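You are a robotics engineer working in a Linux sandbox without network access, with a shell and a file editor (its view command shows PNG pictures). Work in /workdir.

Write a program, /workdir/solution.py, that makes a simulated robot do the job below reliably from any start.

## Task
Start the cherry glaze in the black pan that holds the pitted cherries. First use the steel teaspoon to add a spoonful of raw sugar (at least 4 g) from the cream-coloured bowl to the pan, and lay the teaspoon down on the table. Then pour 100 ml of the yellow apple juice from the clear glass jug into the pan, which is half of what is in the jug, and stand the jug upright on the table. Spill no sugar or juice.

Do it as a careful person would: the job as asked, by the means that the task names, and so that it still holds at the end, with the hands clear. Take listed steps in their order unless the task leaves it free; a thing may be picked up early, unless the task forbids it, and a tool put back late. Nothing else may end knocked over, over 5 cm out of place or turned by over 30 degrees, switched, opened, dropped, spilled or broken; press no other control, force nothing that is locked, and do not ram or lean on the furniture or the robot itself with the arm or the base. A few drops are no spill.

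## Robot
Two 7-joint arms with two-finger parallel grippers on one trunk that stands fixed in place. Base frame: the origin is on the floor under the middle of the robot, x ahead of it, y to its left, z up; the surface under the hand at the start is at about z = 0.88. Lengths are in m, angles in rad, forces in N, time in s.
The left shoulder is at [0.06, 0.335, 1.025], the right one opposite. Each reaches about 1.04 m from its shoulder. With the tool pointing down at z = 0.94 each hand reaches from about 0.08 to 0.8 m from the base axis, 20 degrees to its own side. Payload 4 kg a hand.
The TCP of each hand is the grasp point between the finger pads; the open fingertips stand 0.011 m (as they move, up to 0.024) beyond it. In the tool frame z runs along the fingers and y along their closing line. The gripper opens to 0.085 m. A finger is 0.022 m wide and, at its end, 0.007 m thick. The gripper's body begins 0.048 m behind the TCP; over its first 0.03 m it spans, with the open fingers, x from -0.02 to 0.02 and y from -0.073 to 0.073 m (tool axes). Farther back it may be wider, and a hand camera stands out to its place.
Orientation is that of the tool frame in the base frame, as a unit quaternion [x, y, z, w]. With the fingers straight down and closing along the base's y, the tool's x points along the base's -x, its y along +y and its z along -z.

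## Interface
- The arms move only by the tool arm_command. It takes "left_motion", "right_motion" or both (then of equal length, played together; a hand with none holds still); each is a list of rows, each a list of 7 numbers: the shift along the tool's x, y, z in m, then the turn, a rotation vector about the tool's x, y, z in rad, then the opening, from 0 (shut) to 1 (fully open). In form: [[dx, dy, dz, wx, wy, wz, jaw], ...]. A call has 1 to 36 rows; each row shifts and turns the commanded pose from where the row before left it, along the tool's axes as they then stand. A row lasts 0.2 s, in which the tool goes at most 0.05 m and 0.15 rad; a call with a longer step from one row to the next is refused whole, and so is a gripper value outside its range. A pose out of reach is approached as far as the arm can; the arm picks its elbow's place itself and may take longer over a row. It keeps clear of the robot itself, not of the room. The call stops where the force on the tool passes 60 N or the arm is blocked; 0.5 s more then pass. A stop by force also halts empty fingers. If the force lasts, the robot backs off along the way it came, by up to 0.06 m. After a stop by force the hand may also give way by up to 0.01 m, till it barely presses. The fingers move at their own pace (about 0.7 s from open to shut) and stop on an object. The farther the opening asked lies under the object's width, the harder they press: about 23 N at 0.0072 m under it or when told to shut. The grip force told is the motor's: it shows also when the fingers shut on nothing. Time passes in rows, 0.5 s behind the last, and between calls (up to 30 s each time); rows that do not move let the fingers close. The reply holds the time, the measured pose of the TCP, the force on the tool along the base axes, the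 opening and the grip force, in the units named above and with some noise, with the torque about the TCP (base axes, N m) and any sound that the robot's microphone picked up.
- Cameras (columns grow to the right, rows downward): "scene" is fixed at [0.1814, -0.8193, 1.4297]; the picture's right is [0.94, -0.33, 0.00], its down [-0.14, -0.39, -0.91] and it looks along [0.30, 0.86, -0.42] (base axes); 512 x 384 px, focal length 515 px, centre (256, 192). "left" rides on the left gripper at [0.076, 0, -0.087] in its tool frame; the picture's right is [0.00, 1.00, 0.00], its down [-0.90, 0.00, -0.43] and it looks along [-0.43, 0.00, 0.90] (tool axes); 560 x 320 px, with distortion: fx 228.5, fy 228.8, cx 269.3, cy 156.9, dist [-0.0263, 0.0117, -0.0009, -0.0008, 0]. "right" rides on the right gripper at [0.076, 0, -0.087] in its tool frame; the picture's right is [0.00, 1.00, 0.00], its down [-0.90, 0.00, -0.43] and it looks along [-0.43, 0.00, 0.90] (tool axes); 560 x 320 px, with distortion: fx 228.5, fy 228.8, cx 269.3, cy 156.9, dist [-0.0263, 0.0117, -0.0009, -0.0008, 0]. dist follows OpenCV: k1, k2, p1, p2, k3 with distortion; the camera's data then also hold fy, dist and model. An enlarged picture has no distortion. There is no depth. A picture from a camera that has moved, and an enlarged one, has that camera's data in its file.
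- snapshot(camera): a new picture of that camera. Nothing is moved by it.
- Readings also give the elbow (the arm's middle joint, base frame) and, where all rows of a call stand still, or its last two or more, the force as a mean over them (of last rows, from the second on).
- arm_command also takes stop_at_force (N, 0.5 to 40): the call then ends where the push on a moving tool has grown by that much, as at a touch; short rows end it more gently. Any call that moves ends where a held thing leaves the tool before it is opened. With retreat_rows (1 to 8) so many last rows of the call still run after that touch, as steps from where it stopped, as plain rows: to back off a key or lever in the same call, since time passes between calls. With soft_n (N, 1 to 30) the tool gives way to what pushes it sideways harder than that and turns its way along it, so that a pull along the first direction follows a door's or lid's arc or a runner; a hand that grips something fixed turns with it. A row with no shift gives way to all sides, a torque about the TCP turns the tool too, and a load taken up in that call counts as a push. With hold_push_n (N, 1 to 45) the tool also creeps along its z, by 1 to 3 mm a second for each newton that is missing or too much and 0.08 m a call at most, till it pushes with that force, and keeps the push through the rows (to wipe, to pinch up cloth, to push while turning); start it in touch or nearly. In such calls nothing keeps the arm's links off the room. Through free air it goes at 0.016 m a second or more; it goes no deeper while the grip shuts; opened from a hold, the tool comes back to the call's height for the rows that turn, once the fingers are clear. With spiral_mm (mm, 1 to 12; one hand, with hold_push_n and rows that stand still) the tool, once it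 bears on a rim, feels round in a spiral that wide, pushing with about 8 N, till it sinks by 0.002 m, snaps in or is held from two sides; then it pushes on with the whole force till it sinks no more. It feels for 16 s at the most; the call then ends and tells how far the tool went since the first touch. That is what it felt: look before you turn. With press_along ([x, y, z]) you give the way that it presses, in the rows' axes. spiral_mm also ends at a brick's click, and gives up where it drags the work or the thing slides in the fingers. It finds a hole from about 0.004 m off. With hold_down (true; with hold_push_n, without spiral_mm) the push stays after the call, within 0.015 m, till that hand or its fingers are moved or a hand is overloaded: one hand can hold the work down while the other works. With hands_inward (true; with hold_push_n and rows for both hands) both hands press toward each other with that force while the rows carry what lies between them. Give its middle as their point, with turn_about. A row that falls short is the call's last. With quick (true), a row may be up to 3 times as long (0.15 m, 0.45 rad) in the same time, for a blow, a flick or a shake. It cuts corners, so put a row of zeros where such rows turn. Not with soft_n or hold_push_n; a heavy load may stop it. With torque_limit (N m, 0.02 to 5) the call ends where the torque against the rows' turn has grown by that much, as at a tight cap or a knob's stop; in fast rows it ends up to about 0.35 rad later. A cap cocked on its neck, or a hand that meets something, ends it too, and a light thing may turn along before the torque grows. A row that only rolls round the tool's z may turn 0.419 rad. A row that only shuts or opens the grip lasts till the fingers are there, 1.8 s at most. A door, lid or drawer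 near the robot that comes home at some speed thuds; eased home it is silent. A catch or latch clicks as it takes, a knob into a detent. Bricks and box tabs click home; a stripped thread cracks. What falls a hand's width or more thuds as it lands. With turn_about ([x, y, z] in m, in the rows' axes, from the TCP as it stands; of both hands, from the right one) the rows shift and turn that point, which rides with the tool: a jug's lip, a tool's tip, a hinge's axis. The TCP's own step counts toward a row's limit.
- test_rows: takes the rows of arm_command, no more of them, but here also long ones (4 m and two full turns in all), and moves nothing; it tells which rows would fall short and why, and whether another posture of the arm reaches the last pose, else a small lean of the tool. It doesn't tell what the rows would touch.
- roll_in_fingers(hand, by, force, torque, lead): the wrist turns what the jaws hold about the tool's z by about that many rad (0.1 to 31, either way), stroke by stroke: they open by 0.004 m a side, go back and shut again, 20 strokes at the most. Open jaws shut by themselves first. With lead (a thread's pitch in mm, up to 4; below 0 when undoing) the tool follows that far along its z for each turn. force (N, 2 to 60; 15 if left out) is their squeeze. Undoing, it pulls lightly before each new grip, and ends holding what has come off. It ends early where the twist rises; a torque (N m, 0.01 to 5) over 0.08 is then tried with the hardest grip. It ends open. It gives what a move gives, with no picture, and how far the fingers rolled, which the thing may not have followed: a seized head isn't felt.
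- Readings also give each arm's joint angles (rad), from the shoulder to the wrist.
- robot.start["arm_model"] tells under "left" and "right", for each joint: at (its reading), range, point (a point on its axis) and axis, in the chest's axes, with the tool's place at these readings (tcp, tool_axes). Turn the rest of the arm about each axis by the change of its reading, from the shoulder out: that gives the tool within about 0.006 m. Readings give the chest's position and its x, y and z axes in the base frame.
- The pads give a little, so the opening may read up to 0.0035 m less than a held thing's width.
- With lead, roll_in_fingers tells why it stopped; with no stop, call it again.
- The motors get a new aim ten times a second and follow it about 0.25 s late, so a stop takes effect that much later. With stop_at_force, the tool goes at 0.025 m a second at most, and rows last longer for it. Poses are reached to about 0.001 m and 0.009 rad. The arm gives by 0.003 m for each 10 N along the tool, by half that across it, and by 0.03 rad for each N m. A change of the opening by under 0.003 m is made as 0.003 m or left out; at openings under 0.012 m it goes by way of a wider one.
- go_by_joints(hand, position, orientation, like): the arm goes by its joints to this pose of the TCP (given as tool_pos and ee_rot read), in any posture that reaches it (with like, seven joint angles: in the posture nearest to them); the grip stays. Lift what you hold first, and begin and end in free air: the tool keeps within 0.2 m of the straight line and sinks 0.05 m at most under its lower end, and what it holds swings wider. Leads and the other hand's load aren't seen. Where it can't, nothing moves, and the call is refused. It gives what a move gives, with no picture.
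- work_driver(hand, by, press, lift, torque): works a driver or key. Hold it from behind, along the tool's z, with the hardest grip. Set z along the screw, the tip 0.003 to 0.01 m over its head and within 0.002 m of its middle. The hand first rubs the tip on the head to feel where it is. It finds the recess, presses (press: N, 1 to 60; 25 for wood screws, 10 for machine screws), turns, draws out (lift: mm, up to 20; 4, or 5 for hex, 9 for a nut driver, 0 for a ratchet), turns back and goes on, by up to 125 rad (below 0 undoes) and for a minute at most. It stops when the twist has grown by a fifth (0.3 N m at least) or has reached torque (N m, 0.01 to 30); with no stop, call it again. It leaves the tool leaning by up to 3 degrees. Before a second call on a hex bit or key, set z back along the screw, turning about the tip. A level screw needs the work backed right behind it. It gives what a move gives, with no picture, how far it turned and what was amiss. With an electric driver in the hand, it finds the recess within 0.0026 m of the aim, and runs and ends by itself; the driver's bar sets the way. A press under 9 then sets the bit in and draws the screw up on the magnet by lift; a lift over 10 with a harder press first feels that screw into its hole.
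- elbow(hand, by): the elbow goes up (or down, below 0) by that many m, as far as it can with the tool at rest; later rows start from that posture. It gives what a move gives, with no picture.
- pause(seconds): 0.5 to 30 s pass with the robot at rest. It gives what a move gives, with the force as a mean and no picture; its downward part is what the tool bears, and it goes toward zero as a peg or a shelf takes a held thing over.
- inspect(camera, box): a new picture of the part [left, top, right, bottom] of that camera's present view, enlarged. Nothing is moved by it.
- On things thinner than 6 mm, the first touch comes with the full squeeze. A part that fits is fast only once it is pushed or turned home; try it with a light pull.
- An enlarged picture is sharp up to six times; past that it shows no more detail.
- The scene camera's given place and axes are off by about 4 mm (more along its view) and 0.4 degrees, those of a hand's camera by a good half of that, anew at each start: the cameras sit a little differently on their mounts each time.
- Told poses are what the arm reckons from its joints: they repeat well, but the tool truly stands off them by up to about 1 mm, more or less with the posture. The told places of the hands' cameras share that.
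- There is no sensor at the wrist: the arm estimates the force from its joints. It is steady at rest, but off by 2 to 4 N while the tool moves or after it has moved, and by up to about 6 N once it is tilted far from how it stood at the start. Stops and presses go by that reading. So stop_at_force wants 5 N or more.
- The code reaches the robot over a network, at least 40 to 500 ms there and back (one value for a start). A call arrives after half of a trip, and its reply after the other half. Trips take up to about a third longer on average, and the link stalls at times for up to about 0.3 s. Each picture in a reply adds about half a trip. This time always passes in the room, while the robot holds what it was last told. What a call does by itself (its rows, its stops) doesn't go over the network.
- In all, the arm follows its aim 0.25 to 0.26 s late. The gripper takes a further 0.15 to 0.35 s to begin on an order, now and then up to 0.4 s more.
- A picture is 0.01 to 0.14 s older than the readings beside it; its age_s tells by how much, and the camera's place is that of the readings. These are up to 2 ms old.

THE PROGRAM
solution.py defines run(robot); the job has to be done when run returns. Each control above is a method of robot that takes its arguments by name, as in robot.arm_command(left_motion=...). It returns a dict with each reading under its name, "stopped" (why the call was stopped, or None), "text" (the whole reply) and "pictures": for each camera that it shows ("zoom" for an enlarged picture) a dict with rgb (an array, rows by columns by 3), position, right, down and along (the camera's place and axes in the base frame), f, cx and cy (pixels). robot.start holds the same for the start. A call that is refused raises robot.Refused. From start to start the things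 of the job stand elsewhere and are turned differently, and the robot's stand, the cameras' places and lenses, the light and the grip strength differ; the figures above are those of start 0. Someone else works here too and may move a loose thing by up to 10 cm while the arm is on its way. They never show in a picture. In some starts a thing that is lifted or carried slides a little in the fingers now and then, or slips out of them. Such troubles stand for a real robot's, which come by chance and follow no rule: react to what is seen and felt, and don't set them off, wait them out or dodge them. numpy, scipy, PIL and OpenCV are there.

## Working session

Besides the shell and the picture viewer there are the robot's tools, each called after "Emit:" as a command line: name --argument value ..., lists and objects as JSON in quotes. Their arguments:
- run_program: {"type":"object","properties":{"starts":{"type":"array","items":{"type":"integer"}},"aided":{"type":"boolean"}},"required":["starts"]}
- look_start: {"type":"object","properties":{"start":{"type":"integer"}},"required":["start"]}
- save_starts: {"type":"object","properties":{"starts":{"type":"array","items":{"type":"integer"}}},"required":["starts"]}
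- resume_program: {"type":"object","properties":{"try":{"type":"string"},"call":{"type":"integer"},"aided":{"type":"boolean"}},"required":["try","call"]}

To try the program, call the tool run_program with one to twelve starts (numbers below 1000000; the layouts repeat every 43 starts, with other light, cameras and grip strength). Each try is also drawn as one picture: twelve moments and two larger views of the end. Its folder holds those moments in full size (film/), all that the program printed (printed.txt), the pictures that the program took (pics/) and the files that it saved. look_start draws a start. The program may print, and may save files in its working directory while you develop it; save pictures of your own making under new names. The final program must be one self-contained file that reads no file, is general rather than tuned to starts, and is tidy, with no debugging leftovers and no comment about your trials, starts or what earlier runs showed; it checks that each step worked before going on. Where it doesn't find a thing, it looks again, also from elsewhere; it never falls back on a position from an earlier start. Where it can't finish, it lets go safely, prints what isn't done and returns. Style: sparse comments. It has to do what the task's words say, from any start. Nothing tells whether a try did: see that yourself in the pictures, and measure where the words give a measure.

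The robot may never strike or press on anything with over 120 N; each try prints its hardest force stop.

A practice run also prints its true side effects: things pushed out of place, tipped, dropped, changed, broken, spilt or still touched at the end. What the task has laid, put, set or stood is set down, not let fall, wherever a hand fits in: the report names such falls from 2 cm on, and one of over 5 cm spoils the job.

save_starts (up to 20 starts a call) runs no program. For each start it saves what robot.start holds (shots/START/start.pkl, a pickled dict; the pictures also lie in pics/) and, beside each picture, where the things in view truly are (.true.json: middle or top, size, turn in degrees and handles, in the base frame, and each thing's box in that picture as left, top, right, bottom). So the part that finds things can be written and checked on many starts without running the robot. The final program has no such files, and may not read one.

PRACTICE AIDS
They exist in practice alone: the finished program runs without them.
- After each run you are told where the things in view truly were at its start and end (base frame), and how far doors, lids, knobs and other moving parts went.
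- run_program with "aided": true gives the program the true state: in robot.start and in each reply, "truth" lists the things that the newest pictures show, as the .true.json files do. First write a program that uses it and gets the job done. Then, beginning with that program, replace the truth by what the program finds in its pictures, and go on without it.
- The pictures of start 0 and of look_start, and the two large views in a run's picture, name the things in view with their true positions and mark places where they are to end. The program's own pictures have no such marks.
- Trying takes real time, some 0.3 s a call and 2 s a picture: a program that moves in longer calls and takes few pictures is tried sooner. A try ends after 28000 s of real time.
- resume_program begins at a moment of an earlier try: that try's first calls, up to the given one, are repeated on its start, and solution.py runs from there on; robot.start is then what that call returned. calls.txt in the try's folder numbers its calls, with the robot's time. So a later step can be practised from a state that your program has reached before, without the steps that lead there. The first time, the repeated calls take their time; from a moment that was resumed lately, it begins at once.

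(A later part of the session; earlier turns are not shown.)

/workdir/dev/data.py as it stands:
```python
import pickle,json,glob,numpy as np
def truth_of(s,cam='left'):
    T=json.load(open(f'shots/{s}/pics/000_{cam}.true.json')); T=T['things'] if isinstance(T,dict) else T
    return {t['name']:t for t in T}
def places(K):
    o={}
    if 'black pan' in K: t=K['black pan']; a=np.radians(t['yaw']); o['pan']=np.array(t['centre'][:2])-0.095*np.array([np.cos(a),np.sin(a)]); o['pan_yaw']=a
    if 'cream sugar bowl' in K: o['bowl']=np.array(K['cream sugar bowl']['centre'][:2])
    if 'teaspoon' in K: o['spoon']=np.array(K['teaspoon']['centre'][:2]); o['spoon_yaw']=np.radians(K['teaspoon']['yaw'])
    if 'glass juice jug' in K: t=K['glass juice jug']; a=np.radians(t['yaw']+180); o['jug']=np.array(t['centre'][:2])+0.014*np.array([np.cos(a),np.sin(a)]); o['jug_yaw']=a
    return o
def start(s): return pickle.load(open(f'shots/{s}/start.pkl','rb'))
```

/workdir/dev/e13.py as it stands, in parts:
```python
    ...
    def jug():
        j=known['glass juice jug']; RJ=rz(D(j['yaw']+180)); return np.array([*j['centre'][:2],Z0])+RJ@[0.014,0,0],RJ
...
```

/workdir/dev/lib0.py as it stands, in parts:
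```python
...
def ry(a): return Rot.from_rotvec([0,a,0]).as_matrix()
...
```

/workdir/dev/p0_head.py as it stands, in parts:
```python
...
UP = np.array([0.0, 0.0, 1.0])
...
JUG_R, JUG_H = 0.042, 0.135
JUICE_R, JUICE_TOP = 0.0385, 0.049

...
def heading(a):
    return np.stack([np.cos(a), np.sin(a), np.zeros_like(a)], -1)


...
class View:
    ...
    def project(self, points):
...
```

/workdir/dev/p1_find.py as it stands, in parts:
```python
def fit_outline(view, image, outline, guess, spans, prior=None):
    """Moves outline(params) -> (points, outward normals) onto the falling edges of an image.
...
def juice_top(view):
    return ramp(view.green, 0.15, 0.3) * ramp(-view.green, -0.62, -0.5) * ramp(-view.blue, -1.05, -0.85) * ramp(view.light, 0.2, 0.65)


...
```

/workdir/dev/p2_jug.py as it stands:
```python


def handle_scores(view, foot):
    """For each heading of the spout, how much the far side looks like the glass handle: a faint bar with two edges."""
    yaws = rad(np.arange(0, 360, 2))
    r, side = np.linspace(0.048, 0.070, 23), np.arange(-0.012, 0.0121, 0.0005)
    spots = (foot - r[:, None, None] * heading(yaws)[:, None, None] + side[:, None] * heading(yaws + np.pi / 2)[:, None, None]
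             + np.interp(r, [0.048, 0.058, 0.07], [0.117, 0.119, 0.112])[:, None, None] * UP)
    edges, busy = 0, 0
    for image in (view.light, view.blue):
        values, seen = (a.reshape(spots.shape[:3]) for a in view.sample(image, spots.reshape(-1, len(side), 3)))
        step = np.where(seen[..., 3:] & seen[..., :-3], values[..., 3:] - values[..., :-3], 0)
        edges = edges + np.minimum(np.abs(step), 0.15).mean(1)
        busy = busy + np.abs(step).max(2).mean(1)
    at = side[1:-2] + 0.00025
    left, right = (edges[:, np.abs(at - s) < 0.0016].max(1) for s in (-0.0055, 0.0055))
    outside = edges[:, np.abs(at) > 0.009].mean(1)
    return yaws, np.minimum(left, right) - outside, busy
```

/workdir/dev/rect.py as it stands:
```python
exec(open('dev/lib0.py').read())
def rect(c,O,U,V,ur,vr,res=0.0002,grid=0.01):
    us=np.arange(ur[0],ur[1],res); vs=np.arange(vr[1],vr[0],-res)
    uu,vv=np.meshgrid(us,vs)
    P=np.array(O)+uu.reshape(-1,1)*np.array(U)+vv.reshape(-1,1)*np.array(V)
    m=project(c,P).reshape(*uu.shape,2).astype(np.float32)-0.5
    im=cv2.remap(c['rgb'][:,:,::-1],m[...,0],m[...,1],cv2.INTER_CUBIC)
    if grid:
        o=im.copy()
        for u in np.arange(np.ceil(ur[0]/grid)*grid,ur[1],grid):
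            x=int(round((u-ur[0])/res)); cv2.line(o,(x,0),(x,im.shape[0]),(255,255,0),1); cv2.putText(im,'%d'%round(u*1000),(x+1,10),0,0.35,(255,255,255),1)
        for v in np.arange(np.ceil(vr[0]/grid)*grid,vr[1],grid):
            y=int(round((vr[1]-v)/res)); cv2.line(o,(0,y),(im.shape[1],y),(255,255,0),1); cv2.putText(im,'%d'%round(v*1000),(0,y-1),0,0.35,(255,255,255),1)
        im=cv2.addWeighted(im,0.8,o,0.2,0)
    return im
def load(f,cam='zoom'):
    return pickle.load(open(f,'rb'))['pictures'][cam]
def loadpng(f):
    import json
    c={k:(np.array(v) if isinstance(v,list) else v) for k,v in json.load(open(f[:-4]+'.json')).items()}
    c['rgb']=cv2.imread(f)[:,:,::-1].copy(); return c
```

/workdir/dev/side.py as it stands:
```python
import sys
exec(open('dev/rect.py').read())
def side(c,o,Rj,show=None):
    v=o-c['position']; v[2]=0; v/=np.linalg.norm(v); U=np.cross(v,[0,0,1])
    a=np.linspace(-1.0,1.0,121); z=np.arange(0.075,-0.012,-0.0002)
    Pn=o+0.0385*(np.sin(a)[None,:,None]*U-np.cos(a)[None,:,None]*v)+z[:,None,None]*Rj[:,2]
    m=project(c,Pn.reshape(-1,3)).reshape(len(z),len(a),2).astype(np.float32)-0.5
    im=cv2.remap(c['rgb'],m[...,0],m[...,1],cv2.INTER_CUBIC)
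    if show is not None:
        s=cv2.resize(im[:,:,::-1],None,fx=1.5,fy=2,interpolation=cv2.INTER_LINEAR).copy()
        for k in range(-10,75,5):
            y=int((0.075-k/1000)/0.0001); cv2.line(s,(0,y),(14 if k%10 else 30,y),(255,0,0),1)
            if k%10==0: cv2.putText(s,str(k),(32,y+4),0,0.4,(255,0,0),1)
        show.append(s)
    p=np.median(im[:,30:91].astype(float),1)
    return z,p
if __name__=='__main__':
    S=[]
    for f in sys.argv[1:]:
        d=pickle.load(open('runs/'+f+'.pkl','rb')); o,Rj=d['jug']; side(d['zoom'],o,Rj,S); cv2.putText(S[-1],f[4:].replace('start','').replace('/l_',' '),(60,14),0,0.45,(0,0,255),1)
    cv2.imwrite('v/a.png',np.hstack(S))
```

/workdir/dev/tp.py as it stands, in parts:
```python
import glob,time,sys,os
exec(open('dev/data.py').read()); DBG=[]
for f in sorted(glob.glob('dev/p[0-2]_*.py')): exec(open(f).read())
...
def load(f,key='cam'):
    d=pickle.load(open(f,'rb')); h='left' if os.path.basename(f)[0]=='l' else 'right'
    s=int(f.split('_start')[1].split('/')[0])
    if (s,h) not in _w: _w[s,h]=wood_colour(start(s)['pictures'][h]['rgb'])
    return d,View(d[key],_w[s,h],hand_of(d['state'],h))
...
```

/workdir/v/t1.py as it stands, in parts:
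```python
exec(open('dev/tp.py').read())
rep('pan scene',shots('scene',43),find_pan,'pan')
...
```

View /workdir/v/a.png

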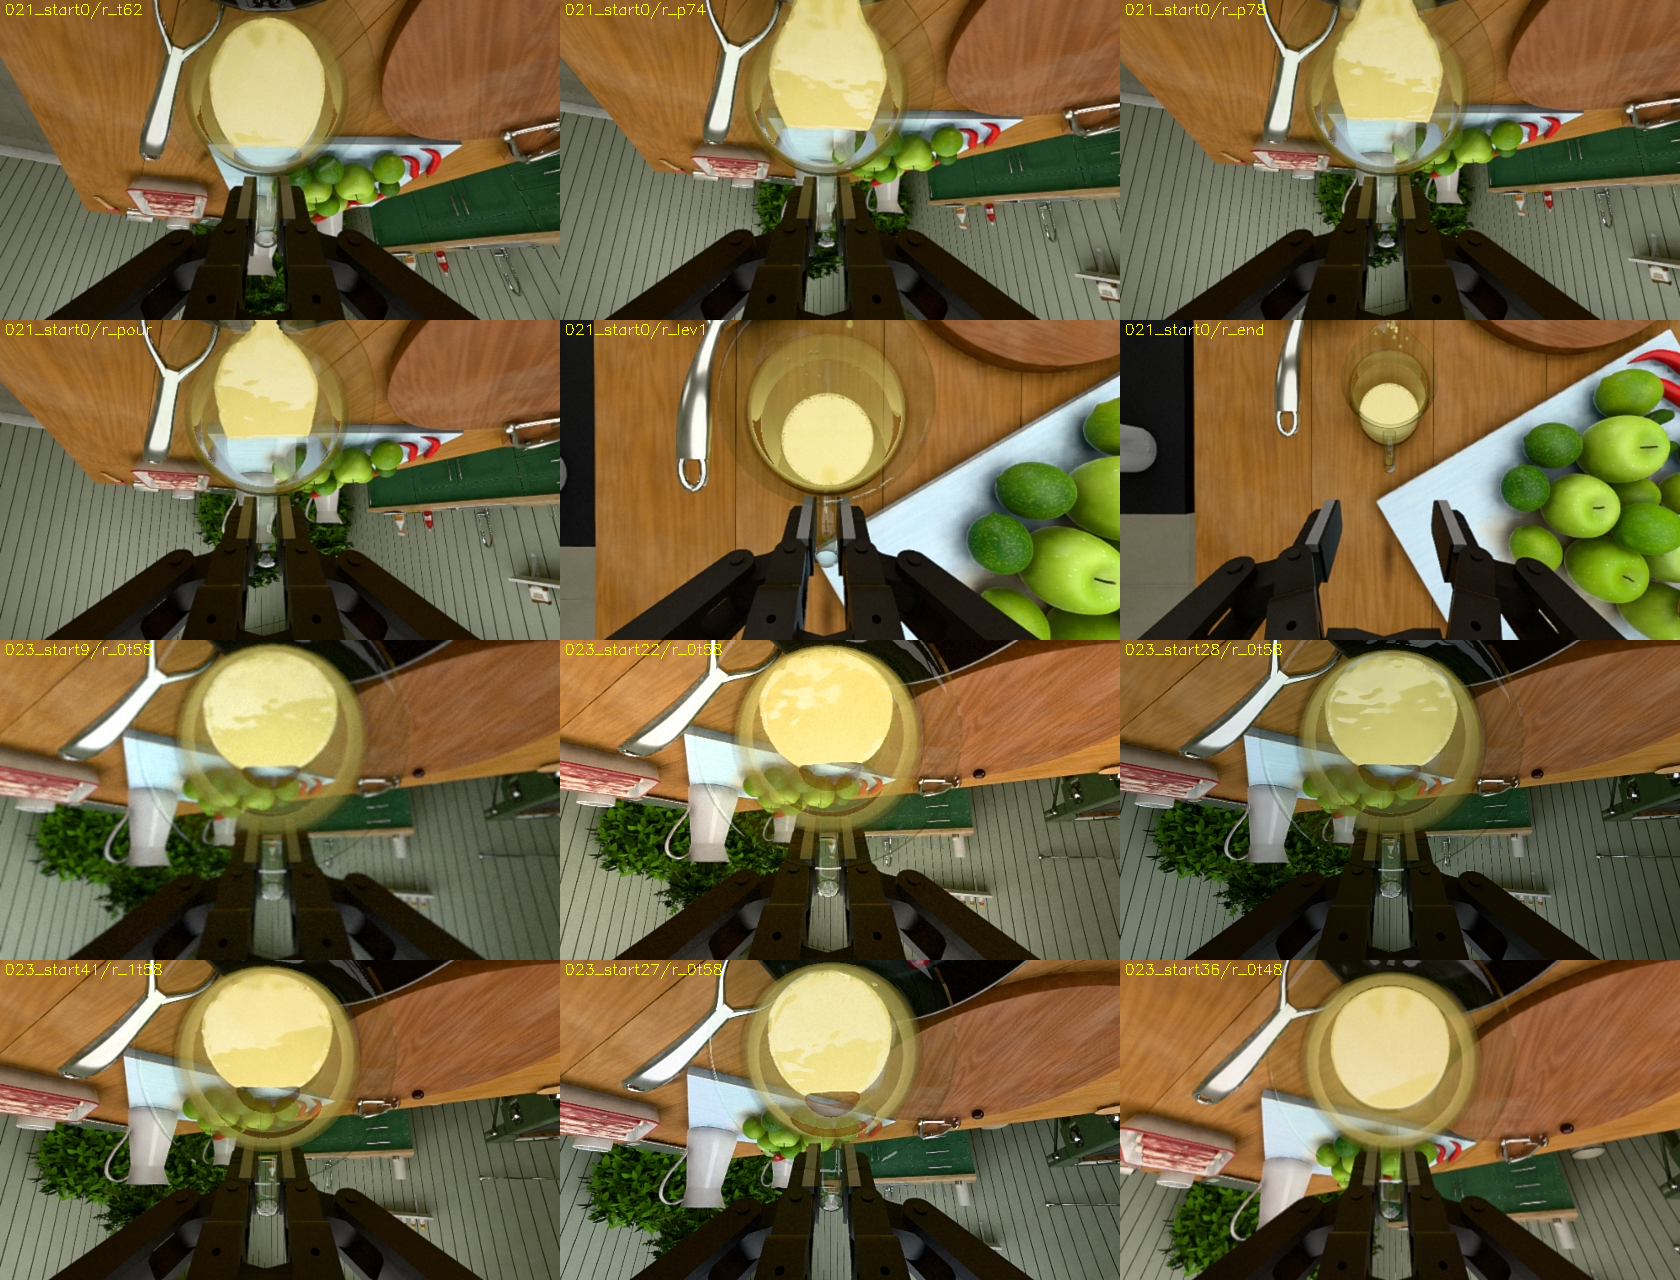

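```bash
cd /workdir; cat >> dev/p2_jug.py <<'EOF'


JUG_INSIDE = np.array([[0.005, 0.0385], [0.085, 0.0385], [0.100, 0.0365], [0.117, 0.034], [0.135, 0.037]])


def juice_plane(tilt, ml):
    """Height of the juice's surface over the middle of the foot of a tilted jug."""
    z = np.linspace(JUG_INSIDE[0, 0], JUG_H, 131)
    r = np.interp(z, *JUG_INSIDE.T)
    heights = np.linspace(-0.04, 0.12, 81)
    x = np.clip((z * np.cos(tilt) - heights[:, None]) / max(np.sin(tilt), 0.02), -r, r)
    wet = r * r * np.arccos(x / r) - x * np.sqrt(r * r - x * x)
    return np.interp(ml, 1e6 * (wet[:, 1:] + wet[:, :-1]).sum(1) * (z[1] - z[0]) / 2, heights)


def juice_outline(foot, R, ml):
    tilt = np.arccos(min(R[2, 2], 1.0))
    height = juice_plane(tilt, ml)
    up = R[2]
    ahead = np.cross([0, 1, 0], up)
    x = np.clip(0.012 + (0.012 * np.cos(tilt) - height) * np.sin(tilt) * 20 * 0.05, 0.0, 0.03) if tilt > 0.5 else 0.0
    middle = height * up + ahead * (x - height * up[0]) / ahead[0] if tilt < 1.0 else height * up + ahead * (0.04 - height * up[2]) / ahead[2]
    turn = np.linspace(0, 2 * np.pi, 90, endpoint=False)[:, None]
    rays = np.cos(turn) * ahead * min(1.6, 1 / np.cos(tilt)) + np.sin(turn) * np.cross(up, ahead)
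    reach = np.linspace(0, 0.09, 61)
    spots = middle + reach[:, None] * rays[:, None]
    out = np.maximum(np.hypot(spots[..., 0], spots[..., 1]) - np.interp(spots[..., 2], *JUG_INSIDE.T),
                     np.maximum(JUG_INSIDE[0, 0] - spots[..., 2], spots[..., 2] - 0.112))
    k, i = np.arange(len(rays)), np.maximum((out > 0).argmax(1), 1)
    reach = reach[i] - reach[1] * out[k, i] / (out[k, i] - out[k, i - 1])
    points = foot + (middle + reach[:, None] * rays) @ R.T
    normals = np.cross(np.roll(points, -1, 0) - np.roll(points, 1, 0), UP)
    return points, normals / np.linalg.norm(normals, axis=1, keepdims=True)
EOF
cat > v/t2.py <<'EOF'
exec(open('dev/tp.py').read())
C=np.array([-0.014,0,0.068])
def fit(v,o,Rj,ml,sv=1e-3):
    def pose(q): R=Rj@ry(q[3]); return o+Rj@(C+q[:3])-R@C,R
    def outline(q): return juice_outline(*pose(q),ml+q[4]*1000)
    return fit_outline(v,juice_top(v),outline,np.zeros(5),(0.014,0.006,0.003),lambda q:q/[0.03,0.03,0.03,0.15,sv/1000]),outline
if __name__=='__main__':
  ims=[]
  for pat in sys.argv[1:]:
    E=[]
    for f in sorted(glob.glob('runs/'+pat+'.pkl')):
        d,v=load(f); o,Rj=d['jug']; j=d['known']['glass juice jug']; t0=time.process_time()
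        (q,sh),outline=fit(v,o,Rj,200); t0=time.process_time()-t0
        e=Rj.T@(np.array(j['centre'])-o-Rj@C)*1000; dt=j['tilt']-np.degrees(np.arccos(min(1,Rj[2,2])))
        print(f[5:-4].replace('start',''),'true',e,'%.1f'%dt,'err',q[:3]*1000-e,'%.1f'%(np.degrees(q[3])-dt),'share %.2f t %.2f'%(sh,t0)); E.append([*(q[:3]*1000-e),np.degrees(q[3])-dt])
        im=cv2.resize(d['cam']['rgb'][:200,170:370,::-1],None,fx=2,fy=2,interpolation=cv2.INTER_CUBIC)
        for u in v.project(outline(q)[0]): cv2.circle(im,(int((u[0]-170)*2),int(u[1]*2)),1,(0,0,255),-1)
        ims.append(im)
    print(pat,np.mean(E,0),np.std(E,0))
  ims=ims[:12]; ims+=[ims[0]*0]*(12-len(ims)); cv2.imwrite('v/a.png',np.vstack([np.hstack(ims[i:i+4]) for i in (0,4,8)]))
EOF
python3 v/t2.py '023*/r_?t58'
```

```text
023_22/r_0t58 true [ 0.1  1.  -0.9] -0.2 err [-1.2  0.4  2.2] 0.7 share 0.85 t 0.18
023_22/r_2t58 true [0.9 0.4 0.3] 0.1 err [-1.2  0.5  2.3] -0.7 share 0.90 t 0.19
023_27/r_0t58 true [ 4.   0.8 -5. ] -0.6 err [-3.5 -1.4  5.4] 0.3 share 0.99 t 0.18
023_27/r_1t58 true [-1.1  0.7 -5.6] 4.0 err [-3.1 -1.7  4.1] 0.5 share 0.97 t 0.25
023_27/r_2t58 true [-0.2  0.7 -1. ] -0.1 err [-3.1 -1.3  5.6] -0.4 share 0.84 t 0.17
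023_28/r_0t58 true [ 0.6 -0.7 -0.6] -0.1 err [-2.3 -0.5  1.9] -0.1 share 1.00 t 0.21
023_28/r_1t58 true [ 0.8  0.6 -1.8] -0.2 err [-3.1 -1.6  1. ] -0.3 share 0.99 t 0.15
023_28/r_2t58 true [ 1.3 -0.7 -0.9] -0.1 err [-3.2 -1.   1.2] -0.4 share 0.99 t 0.19
023_36/r_0t58 true [ 0.9  0.2 -1.3] 0.0 err [-4.8 -0.8  2.4] -0.7 share 0.97 t 0.16
023_41/r_0t58 true [-0.2  0.1 -0.8] 0.2 err [-0.9  1.3  1. ] -0.2 share 1.00 t 0.18
023_41/r_1t58 true [-0.5  0.1 -1.6] 2.0 err [-2.6  0.6  1. ] -0.4 share 0.99 t 0.26
023_41/r_2t58 true [-1.5 -0.1 -3.8] 3.2 err [-2.2  1.8  0. ] 0.8 share 0.94 t 0.27
023_5/r_0t58 true [ -3.7   0.5 -17.9] 3.9 err [-3.7  2.   2.4] 0.6 share 0.99 t 0.20
023_5/r_1t58 true [ 0.4 -0.2 -1.5] 1.0 err [-3.9  2.3  2.4] 0.3 share 0.94 t 0.19
023_5/r_2t58 true [ 0.  -0.5 -3.1] 2.1 err [-3.8  2.6  1. ] 1.0 share 0.99 t 0.17
023_9/r_0t58 true [ 0.4  0.2 -0.6] 0.1 err [-2.3 -1.   3.6] -0.7 share 0.99 t 0.17
023_9/r_1t58 true [-1.2  0.3 -4.5] 2.8 err [-2.5 -1.3  2.7] 0.3 share 1.00 t 0.18
023_9/r_2t58 true [-1.3 -0.1 -6.3] 3.1 err [-2.5 -0.9  4.5] 0.1 share 0.98 t 0.17
023*/r_?t58 [-2.8  0.   2.5  0. ] [1.  1.4 1.5 0.5]
```

View /workdir/v/a.png

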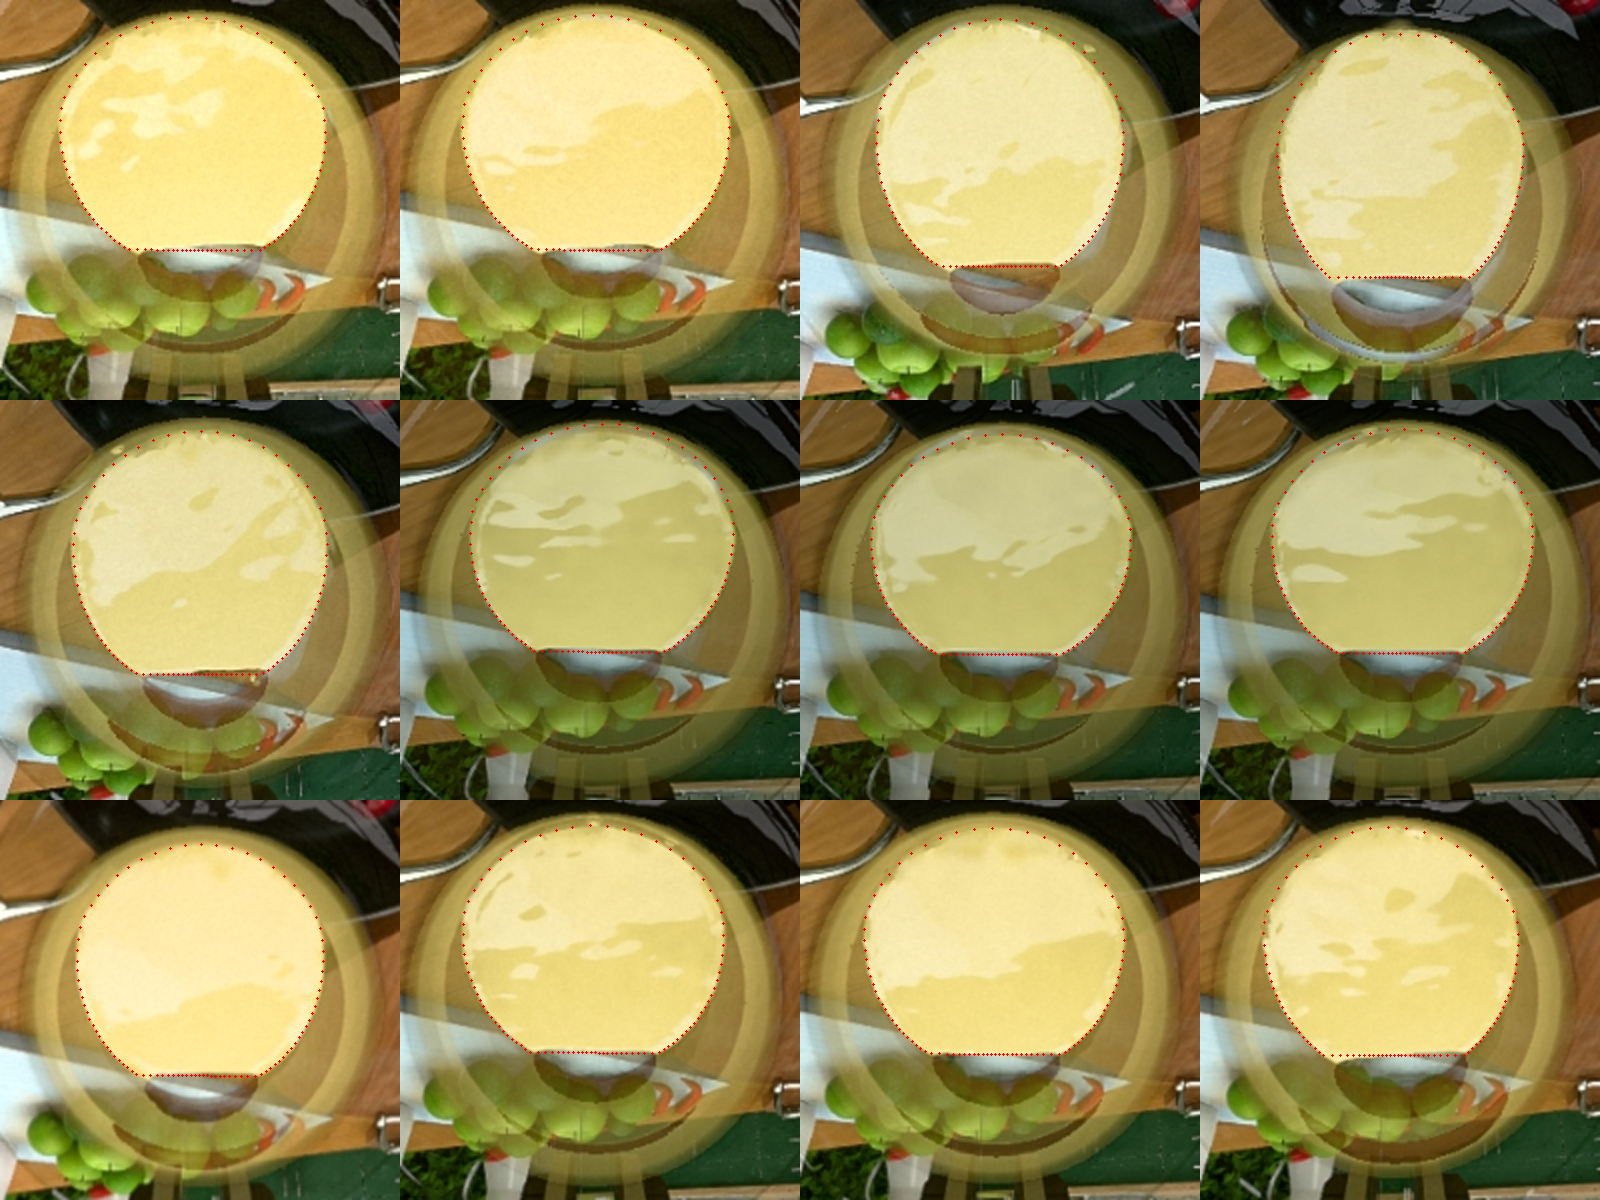

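```bash
cd /workdir; python3 - <<'EOF'
s=open('dev/p2_jug.py').read()
a=s.index("JUG_INSIDE = "); s=s[:a]+'''def juice_plane(tilt, ml):
    """Height of the juice's surface over the middle of the foot of a tilted jug."""
    z = np.linspace(JUG_INSIDE[0, 0], JUG_H, 131)
    r = np.interp(z, *JUG_INSIDE.T)
    heights = np.linspace(-0.04, 0.12, 81)
    x = np.clip((z * np.cos(tilt) - heights[:, None]) / max(np.sin(tilt), 0.05), -r, r)
    wet = r * r * np.arccos(x / r) - x * np.sqrt(r * r - x * x)
    return np.interp(ml, 1e6 * (wet[:, 1:] + wet[:, :-1]).sum(1) * (z[1] - z[0]) / 2, heights)


def juice_outline(foot, R, ml):
    """Edge of the juice's surface below the jug's neck."""
    up, (floor, radius), neck = R[2], JUG_INSIDE[0], 0.112
    tilt = np.arccos(min(up[2], 1.0))
    height, sin, cos = juice_plane(tilt, ml), max(np.sin(tilt), 0.01), np.cos(tilt)
    back = max((height * sin - radius) / cos, (floor - height * cos) / sin)
    front = min((height * sin + radius) / cos, (neck - height * cos) / sin)
    ahead = np.cross([0, 1, 0], up)
    middle = height * up + ahead * (back + front) / 2
    turn = np.linspace(0, 2 * np.pi, 90, endpoint=False)[:, None]
    rays = np.cos(turn) * ahead * (front - back) / 2 + np.sin(turn) * np.cross(up, ahead) * radius
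    reach = np.linspace(0, 1.6, 49)
    x, y, z = np.moveaxis(middle + reach[:, None] * rays[:, None], -1, 0)
    out = np.max([np.hypot(x, y) - np.interp(z, *JUG_INSIDE.T), floor - z, z - neck], 0)
    k, i = np.arange(len(rays)), np.maximum((out > 0).argmax(1), 1)
    reach = reach[i] - reach[1] * out[k, i] / (out[k, i] - out[k, i - 1])
    points = foot + (middle + reach[:, None] * rays) @ R.T
    normals = np.cross(np.roll(points, -1, 0) - np.roll(points, 1, 0), UP)
    return points, normals / np.linalg.norm(normals, axis=1, keepdims=True)
'''
open('dev/p2_jug.py','w').write(s)
s=open('dev/p0_head.py').read()
s=s.replace("JUICE_R, JUICE_TOP = 0.0385, 0.049","JUG_INSIDE = np.array([[0.005, 0.039], [0.085, 0.039], [0.100, 0.037], [0.117, 0.0345], [0.135, 0.0375]])  # height, radius\nJUICE_R, JUICE_TOP = 0.039, 0.047")
open('dev/p0_head.py','w').write(s)
s=open('dev/data.py').read()
s=s.replace("+0.014*np.array","+0.0115*np.array"); open('dev/data.py','w').write(s)
EOF
cat > v/t3.py <<'EOF'
exec(open('dev/tp.py').read())
C=np.array([-0.0115,0,0.068])
def fit(v,o,Rj,ml,sv=1e-3,q0=np.zeros(5),sp=(0.03,0.03,0.03,0.15)):
    def pose(q): R=Rj@ry(q[3]); return o+Rj@(C+q[:3])-R@C,R
    def outline(q): return juice_outline(*pose(q),ml+q[4]*1000)
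    return fit_outline(v,juice_top(v),outline,q0,(0.014,0.006,0.003),lambda q:(q-q0)/[*sp,sv/1000])
def get(f,key='cam'):
    d,v=load(f,key); o,Rj=d['jug']; o=o+Rj@[-0.0025,0,0]; j=d['known']['glass juice jug']
    return v,o,Rj,Rj.T@(np.array(j['centre'])-o-Rj@C)*1000,j['tilt']-np.degrees(np.arccos(min(1,Rj[2,2])))
def err(pat,show=False,**kw):
    E=[]
    for f in sorted(glob.glob('runs/'+pat+'.pkl')):
        v,o,Rj,e,dt=get(f); q,sh=fit(v,o,Rj,200,**kw); E.append([*(q[:3]*1000-e),np.degrees(q[3])-dt,q[4]*1000,sh*100])
        if show and (np.abs(e).max()>6 or sh<0.7): print('  ',f[5:-4].replace('start',''),'true',e,'%.1f'%dt,'fit',q[:3]*1000,'%.1f'%np.degrees(q[3]),'share %.2f'%sh)
    print(pat,kw,len(E),'mean',np.mean(E,0),'sd',np.std(E,0),'minshare',np.min(E,0)[-1].round())
if __name__=='__main__':
    err('023*/r_?t58'); err('023*/r_?w'); err('02[01]*/r_t62'); err('023*/r_?t58',sv=30); err('02[01]*/r_t62',sv=30); err('023*/r_?t48'); err('023*/r_?t30',True,sp=(0.03,0.03,0.03,0.03))
    err('023*/r_?grip',sp=(0.03,0.03,0.03,0.003)); err('023*/r_?low',True,sp=(0.03,0.03,0.03,0.003))
    for r in sorted(glob.glob('runs/021*')):
        if not os.path.exists(r+'/r_pour.pkl'): continue
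        v,o,Rj,e,dt=get(r+'/r_t62.pkl'); q0,sh=fit(v,o,Rj,200); out=[r[9:],'dt %.1f/%.1f'%(dt,np.degrees(q0[3]))]
        for n,ml in (('p74',170),('p78',140),('pour',115)):
            v,o,Rj,e,dt=get(r+f'/r_{n}.pkl'); q,sh=fit(v,o,Rj,ml,60,q0,(0.003,0.003,0.003,0.03)); out.append('| %s V %.0f dt %.1f/%.1f sh %.2f'%(n,ml+q[4]*1000,dt,np.degrees(q[3]),sh))
        print(*out)
EOF
python3 v/t3.py
```

```text
023*/r_?t58 {} 18 mean [-0.6  0.   1.7 -0.   0.  96.5] sd [0.9 1.4 1.5 0.7 0.  2.5] minshare 91.0
023*/r_?w {} 18 mean [-0.6 -0.3  1.9 -0.3  0.  97.3] sd [1.  1.4 1.8 1.1 0.  3.8] minshare 83.0
02[01]*/r_t62 {} 24 mean [  0.7 -11.6  16.4   4.    0.   89.7] sd [ 6.1 38.7 48.4 17.6  0.  27.3] minshare 0.0
023*/r_?t58 {'sv': 30} 18 mean [-0.5  0.   1.2  0.   2.2 97.1] sd [1.  1.4 2.5 0.8 6.9 2.4] minshare 91.0
02[01]*/r_t62 {'sv': 30} 24 mean [  1.  -11.5  15.7   3.9   2.8  90. ] sd [ 6.1 38.7 48.6 17.6  4.2 27.4] minshare 0.0
023*/r_?t48 {} 18 mean [-0.5 -0.2  1.6 -0.4  0.  98.4] sd [0.9 1.5 1.8 0.6 0.  3.3] minshare 88.0
   023_13/r_0t30 true [ -4.1   0.7 -20. ] 7.1 fit [ -3.5  -1.9 -20.7] 6.6 share 1.00
   023_36/r_1t30 true [ -4.2  -0.4 -24.7] 2.1 fit [ -5.4  -1.2 -23.4] 2.0 share 1.00
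   023_5/r_0t30 true [ -3.9   0.8 -17.8] 3.4 fit [ -4.6   2.5 -19.1] 3.6 share 1.00
   023_9/r_2t30 true [-1.3  0.9 -6.2] 3.4 fit [-0.1 -0.6 -3.4] 4.1 share 1.00
023*/r_?t30 {'sp': (0.03, 0.03, 0.03, 0.03)} 20 mean [ 0.6 -0.4  1.   0.4 -0.  99.6] sd [1.  1.3 1.7 1.2 0.  0.6] minshare 98.0
023*/r_?grip {'sp': (0.03, 0.03, 0.03, 0.003)} 21 mean [ 0.4 -0.2  1.   0.2  0.  98. ] sd [1.  1.1 1.4 0.1 0.  1.4] minshare 94.0
   023_13/r_0low true [ -4.4   0.6 -15.2] 4.7 fit [ -5.   -1.6 -17.7] -0.0 share 1.00
   023_22/r_1low true [ -6.5   1.5 -16.3] 9.9 fit [ -8.2   0.5 -16. ] 0.0 share 1.00
   023_36/r_1low true [ -2.8   0.7 -18.1] 2.9 fit [ -6.9   0.2 -17.6] 0.0 share 1.00
   023_5/r_0low true [ -4.    0.1 -17.5] 3.9 fit [ -5.7   2.2 -18.3] 0.0 share 1.00
023*/r_?low {'sp': (0.03, 0.03, 0.03, 0.003)} 21 mean [-0.1 -0.3  0.7 -1.5 -0.  98.8] sd [1.4 1.2 1.9 2.4 0.  1.5] minshare 94.0
start0 dt -0.2/-0.5 | p74 V 165 dt -0.2/-1.9 sh 0.82 | p78 V 127 dt -0.4/-0.8 sh 0.87 | pour V 103 dt -0.2/-0.6 sh 0.91
start11 dt -0.0/-0.6 | p74 V 177 dt 0.2/-0.9 sh 0.86 | p78 V 136 dt 0.4/-0.6 sh 0.83 | pour V 81 dt 0.2/1.1 sh 0.83
start12 dt 0.1/-2.3 | p74 V 178 dt 0.1/-2.9 sh 0.81 | p78 V 125 dt -0.2/-0.1 sh 0.79 | pour V 103 dt -0.6/-0.7 sh 0.91
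start13 dt -0.2/-0.9 | p74 V 191 dt -0.1/-0.2 sh 0.83 | p78 V 121 dt 0.5/0.7 sh 0.86 | pour V 103 dt 0.5/-1.0 sh 0.91
start19 dt -0.1/-1.2 | p74 V 183 dt -0.2/-1.4 sh 0.80 | p78 V 137 dt 0.5/-1.2 sh 0.82 | pour V 101 dt 0.5/-0.0 sh 0.89
start22 dt 3.4/1.2 | p74 V 117 dt 4.0/4.5 sh 0.86 | p78 V 84 dt 4.5/3.5 sh 0.88 | pour V 63 dt 4.5/3.9 sh 0.93
start24 dt -0.0/-1.0 | p74 V 184 dt 0.1/-0.6 sh 0.82 | p78 V 152 dt -0.4/0.2 sh 0.79 | pour V 107 dt -0.4/-0.7 sh 0.91
start27 dt -62.3/0.0 | p74 V 170 dt -74.2/0.0 sh 0.00 | p78 V 140 dt -77.4/0.0 sh 0.00 | pour V 115 dt -77.4/0.0 sh 0.00
start28 dt -0.3/-2.2 | p74 V 175 dt -0.1/-1.5 sh 0.84 | p78 V 143 dt -0.5/-2.3 sh 0.86 | pour V 93 dt 0.3/0.3 sh 0.91
start3 dt -0.2/-2.0 | p74 V 164 dt -0.2/-2.0 sh 0.84 | p78 V 117 dt -0.6/-0.0 sh 0.86 | pour V 108 dt -0.5/-0.2 sh 0.87
start36 dt -62.1/0.0 | p74 V 170 dt -73.9/0.0 sh 0.00 | p78 V 140 dt -77.5/0.0 sh 0.00 | pour V 115 dt -77.4/0.0 sh 0.00
start41 dt -1.3/-0.7 | p74 V 116 dt -7.2/-3.5 sh 0.69 | p78 V 152 dt -7.7/-0.5 sh 0.41 | pour V 151 dt -7.5/7.0 sh 0.51
```

```bash
cd /workdir; cat > v/t4.py <<'EOF'
exec(open('v/t3.py').read().split("if __name__")[0])
def disc(v,xy,z):
    n=heading(np.linspace(0,2*np.pi,90,endpoint=False))
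    return fit_outline(v,juice_top(v),lambda q:(np.array([q[0],q[1],TABLE+q[2]])+JUICE_R*n,n),[*xy,z],(0.012,0.005,0.003))
for r in sorted(glob.glob('runs/021*')):
    if not os.path.exists(r+'/r_end.pkl'): continue
    out=[r[9:]]
    for n,k,z in (('jug_hi0','cam',.047),('jug_hi0','zoom',.047),('jug_lo0','cam',.047),('gripped','zoom',.047),('lev0','zoom',.097),('lev1','zoom',.077),('end','cam',.027),('end','zoom',.027)):
        d,v=load(f'{r}/r_{n}.pkl',k); T=places(d['known']); q,sh=disc(v,T['jug'],z); out.append('%s %.1f(%d)'%(n,q[2]*1000-(50 if 'lev' in n else 0),sh*100))
    print(*out)
EOF
python3 v/t4.py;  python3 dev/side.py 021_start{0,11,12,13,19}/l_lev{0,1}
```

```text
start0 jug_hi0 35.9(84) jug_hi0 38.5(91) jug_lo0 44.3(76) gripped 51.6(64) lev0 49.9(98) lev1 28.5(98) end 14.4(60) end 17.6(68)
start11 jug_hi0 39.4(62) jug_hi0 35.8(91) jug_lo0 45.6(72) gripped 48.6(100) lev0 46.0(100) lev1 25.5(100) end 12.6(56) end -1.7(78)
start12 jug_hi0 36.2(77) jug_hi0 32.9(83) jug_lo0 23.0(72) gripped 49.5(97) lev0 48.1(100) lev1 27.6(100) end 5.9(70) end -1.6(78)
start13 jug_hi0 37.1(73) jug_hi0 32.9(85) jug_lo0 44.6(75) gripped 46.8(100) lev0 45.7(98) lev1 17.5(100) end 13.6(58) end 1.0(78)
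start19 jug_hi0 31.5(81) jug_hi0 30.9(85) jug_lo0 29.1(77) gripped 49.4(95) lev0 45.2(100) lev1 22.2(97) end 9.3(58) end -0.6(78)
start22 jug_hi0 32.3(78) jug_hi0 33.0(92) jug_lo0 44.9(72) gripped 48.4(80) lev0 47.8(100) lev1 10.4(95) end 3.2(61) end 10.7(65)
start24 jug_hi0 3.6(74) jug_hi0 43.8(56) jug_lo0 44.6(67) gripped 47.2(91) lev0 43.4(100) lev1 23.4(100) end 16.3(60) end -0.7(78)
start27 jug_hi0 7.0(70) jug_hi0 38.3(78) jug_lo0 46.9(72) gripped 50.1(96) lev0 7.8(61) lev1 25.2(78) end 47.5(100) end 49.5(100)
start28 jug_hi0 32.1(83) jug_hi0 30.9(80) jug_lo0 44.4(74) gripped 46.5(97) lev0 46.2(100) lev1 45.5(81) end -4.7(84) end -6.1(84)
start3 jug_hi0 29.3(70) jug_hi0 43.2(63) jug_lo0 43.0(74) gripped 48.8(98) lev0 47.6(98) lev1 24.9(98) end 14.5(66) end 5.7(74)
start36 jug_hi0 -1.0(65) jug_hi0 35.4(85) jug_lo0 44.0(74) gripped 47.9(95) lev0 44.9(100) lev1 8.0(44) end 29.3(88) end 28.2(98)
start41 jug_hi0 30.3(86) jug_hi0 29.1(88) jug_lo0 26.5(82) gripped 46.8(95) lev0 0.1(83) lev1 73.0(48) end -9.7(25) end -9.5(43)
```

View /workdir/v/a.png

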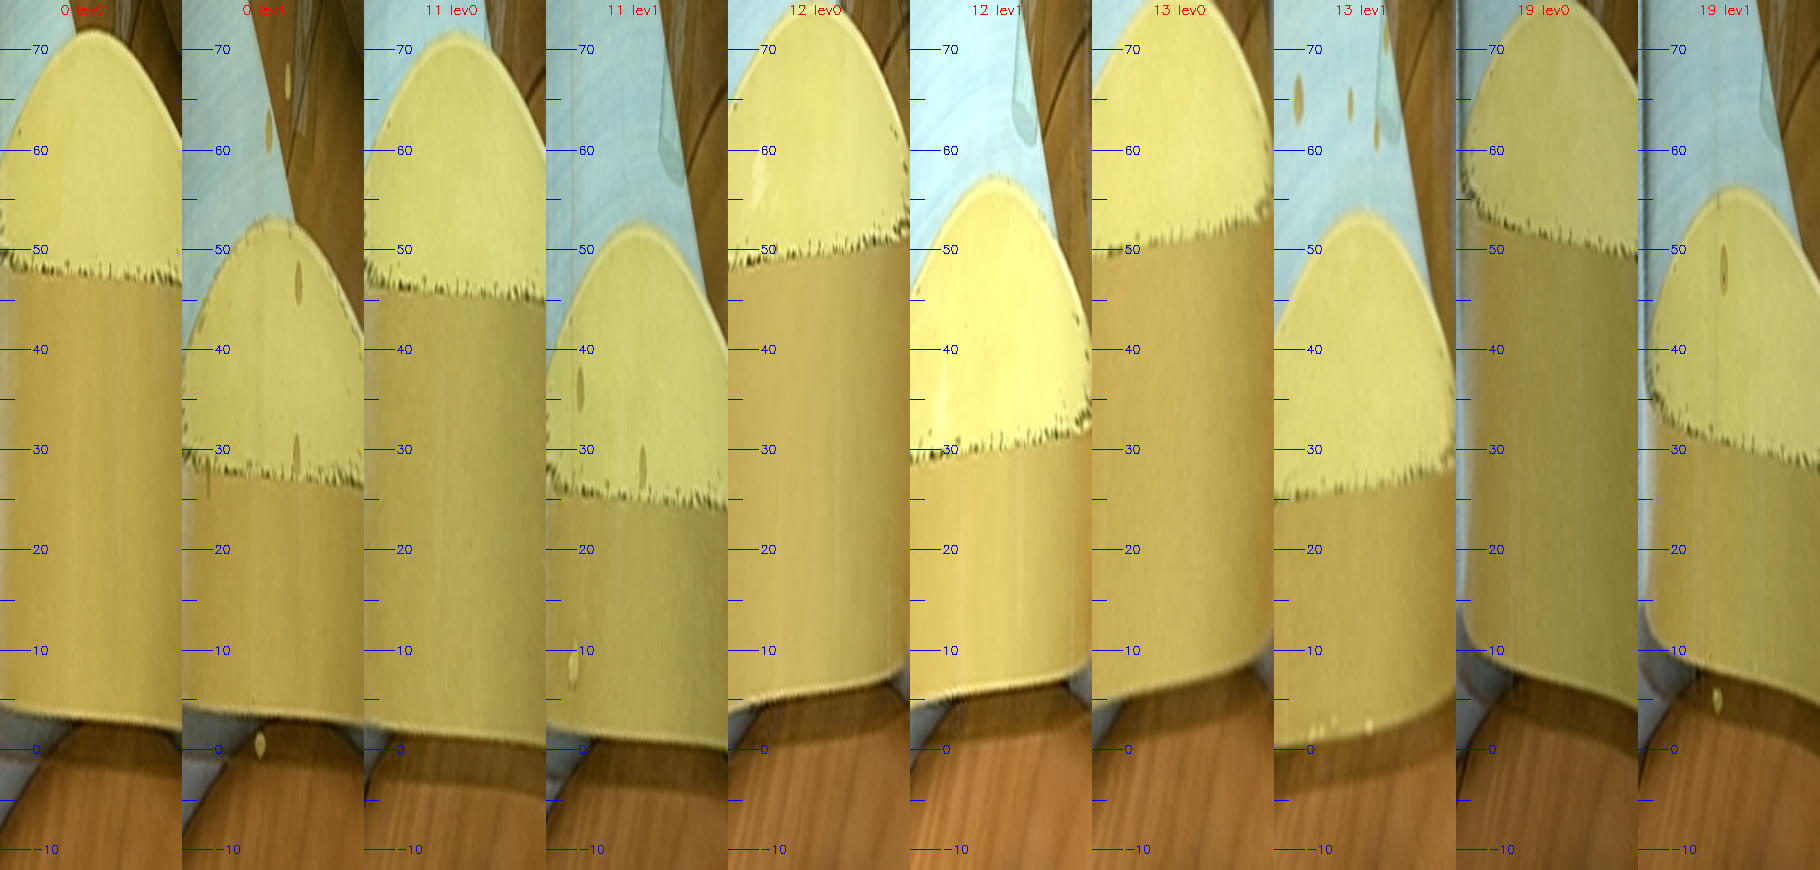

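```bash
cd /workdir; cat > v/t4.py <<'EOF'
exec(open('v/t3.py').read().split("if __name__")[0])
def disc(v,xy,z,img):
    n=heading(np.linspace(0,2*np.pi,120,endpoint=False))
    return fit_outline(v,img,lambda q:(np.array([q[0],q[1],TABLE+q[2]])+JUICE_R*n,n),[*xy,z],(0.006,0.003))
ims=[]
for r in sorted(glob.glob('runs/023*')):
  for mode in (0,1):
    out=[r[9:]]
    for n,k in (('jug_lo0','zoom'),('jug_lo0','cam'),('end','cam'),('grip','cam')):
        out.append('| '+n+k[0])
        for f in sorted(glob.glob(f'{r}/r_?{n}.pkl')):
            d,v=load(f,k); T=places(d['known']); img=juice_top(v)
            if mode: img=cv2.morphologyEx(img,cv2.MORPH_CLOSE,np.ones((5,5) if k=='zoom' else (3,3)))
            q,sh=disc(v,T['jug'],0.047,img); out.append('%.1f'%(q[2]*1000))
            if k=='zoom' and not mode and len(ims)<6:
                u=v.project(np.array([q[0],q[1],TABLE+q[2]])).astype(int); ims.append(cv2.resize(d['zoom']['rgb'][u[1]-75:u[1]+75,u[0]-75:u[0]+75,::-1],None,fx=3.5,fy=3.5,interpolation=cv2.INTER_CUBIC))
    print(*out)
cv2.imwrite('v/a.png',np.vstack([np.hstack(ims[:3]),np.hstack(ims[3:])]))
EOF
python3 v/t4.py
```

```text
start13 | jug_lo0z 46.9 | jug_lo0c 45.8 | endc | gripc 46.7
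start13 | jug_lo0z 46.8 | jug_lo0c 45.8 | endc | gripc 46.7
start22 | jug_lo0z 47.8 47.0 45.9 | jug_lo0c 47.4 47.4 45.7 | endc 47.4 46.7 47.4 | gripc 48.0 47.8 46.8
start22 | jug_lo0z 47.6 46.8 45.6 | jug_lo0c 47.3 47.3 45.6 | endc 47.2 46.7 47.4 | gripc 47.9 47.7 46.7
start27 | jug_lo0z 50.4 49.3 49.9 | jug_lo0c 51.5 49.8 50.8 | endc 50.3 50.2 49.7 | gripc 50.7 50.1 50.1
start27 | jug_lo0z 50.1 49.0 49.6 | jug_lo0c 51.3 49.6 50.7 | endc 50.4 50.0 49.4 | gripc 50.7 50.1 50.2
start28 | jug_lo0z 46.4 45.9 45.2 | jug_lo0c 47.1 45.6 45.8 | endc 47.6 47.0 44.3 | gripc 46.3 46.8 46.6
start28 | jug_lo0z 46.3 45.8 45.1 | jug_lo0c 47.0 45.4 45.6 | endc 47.5 46.8 44.2 | gripc 46.3 46.8 46.5
start36 | jug_lo0z 47.9 47.6 | jug_lo0c 48.2 47.0 | endc 47.2 | gripc 48.3 48.0
start36 | jug_lo0z 47.9 47.6 | jug_lo0c 48.2 46.9 | endc 47.1 | gripc 48.3 47.9
start41 | jug_lo0z 46.8 46.2 45.9 | jug_lo0c 47.3 45.5 46.6 | endc 46.3 45.1 45.8 | gripc 46.5 46.0 45.7
start41 | jug_lo0z 46.7 46.1 45.8 | jug_lo0c 47.2 45.5 46.6 | endc 46.2 45.0 45.8 | gripc 46.5 46.0 45.7
start5 | jug_lo0z 48.0 44.7 46.4 | jug_lo0c 47.6 46.8 47.6 | endc 48.7 46.5 44.9 | gripc 47.5 47.0 47.4
start5 | jug_lo0z 47.7 44.6 46.3 | jug_lo0c 47.5 47.0 47.4 | endc 49.0 46.4 44.7 | gripc 47.5 47.1 47.5
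start9 | jug_lo0z 49.3 49.4 48.3 | jug_lo0c 49.3 49.1 48.2 | endc 48.0 48.0 49.4 | gripc 49.6 49.4 48.8
start9 | jug_lo0z 49.2 49.0 48.0 | jug_lo0c 49.2 49.1 48.2 | endc 47.9 48.0 49.4 | gripc 49.6 49.4 48.8
```

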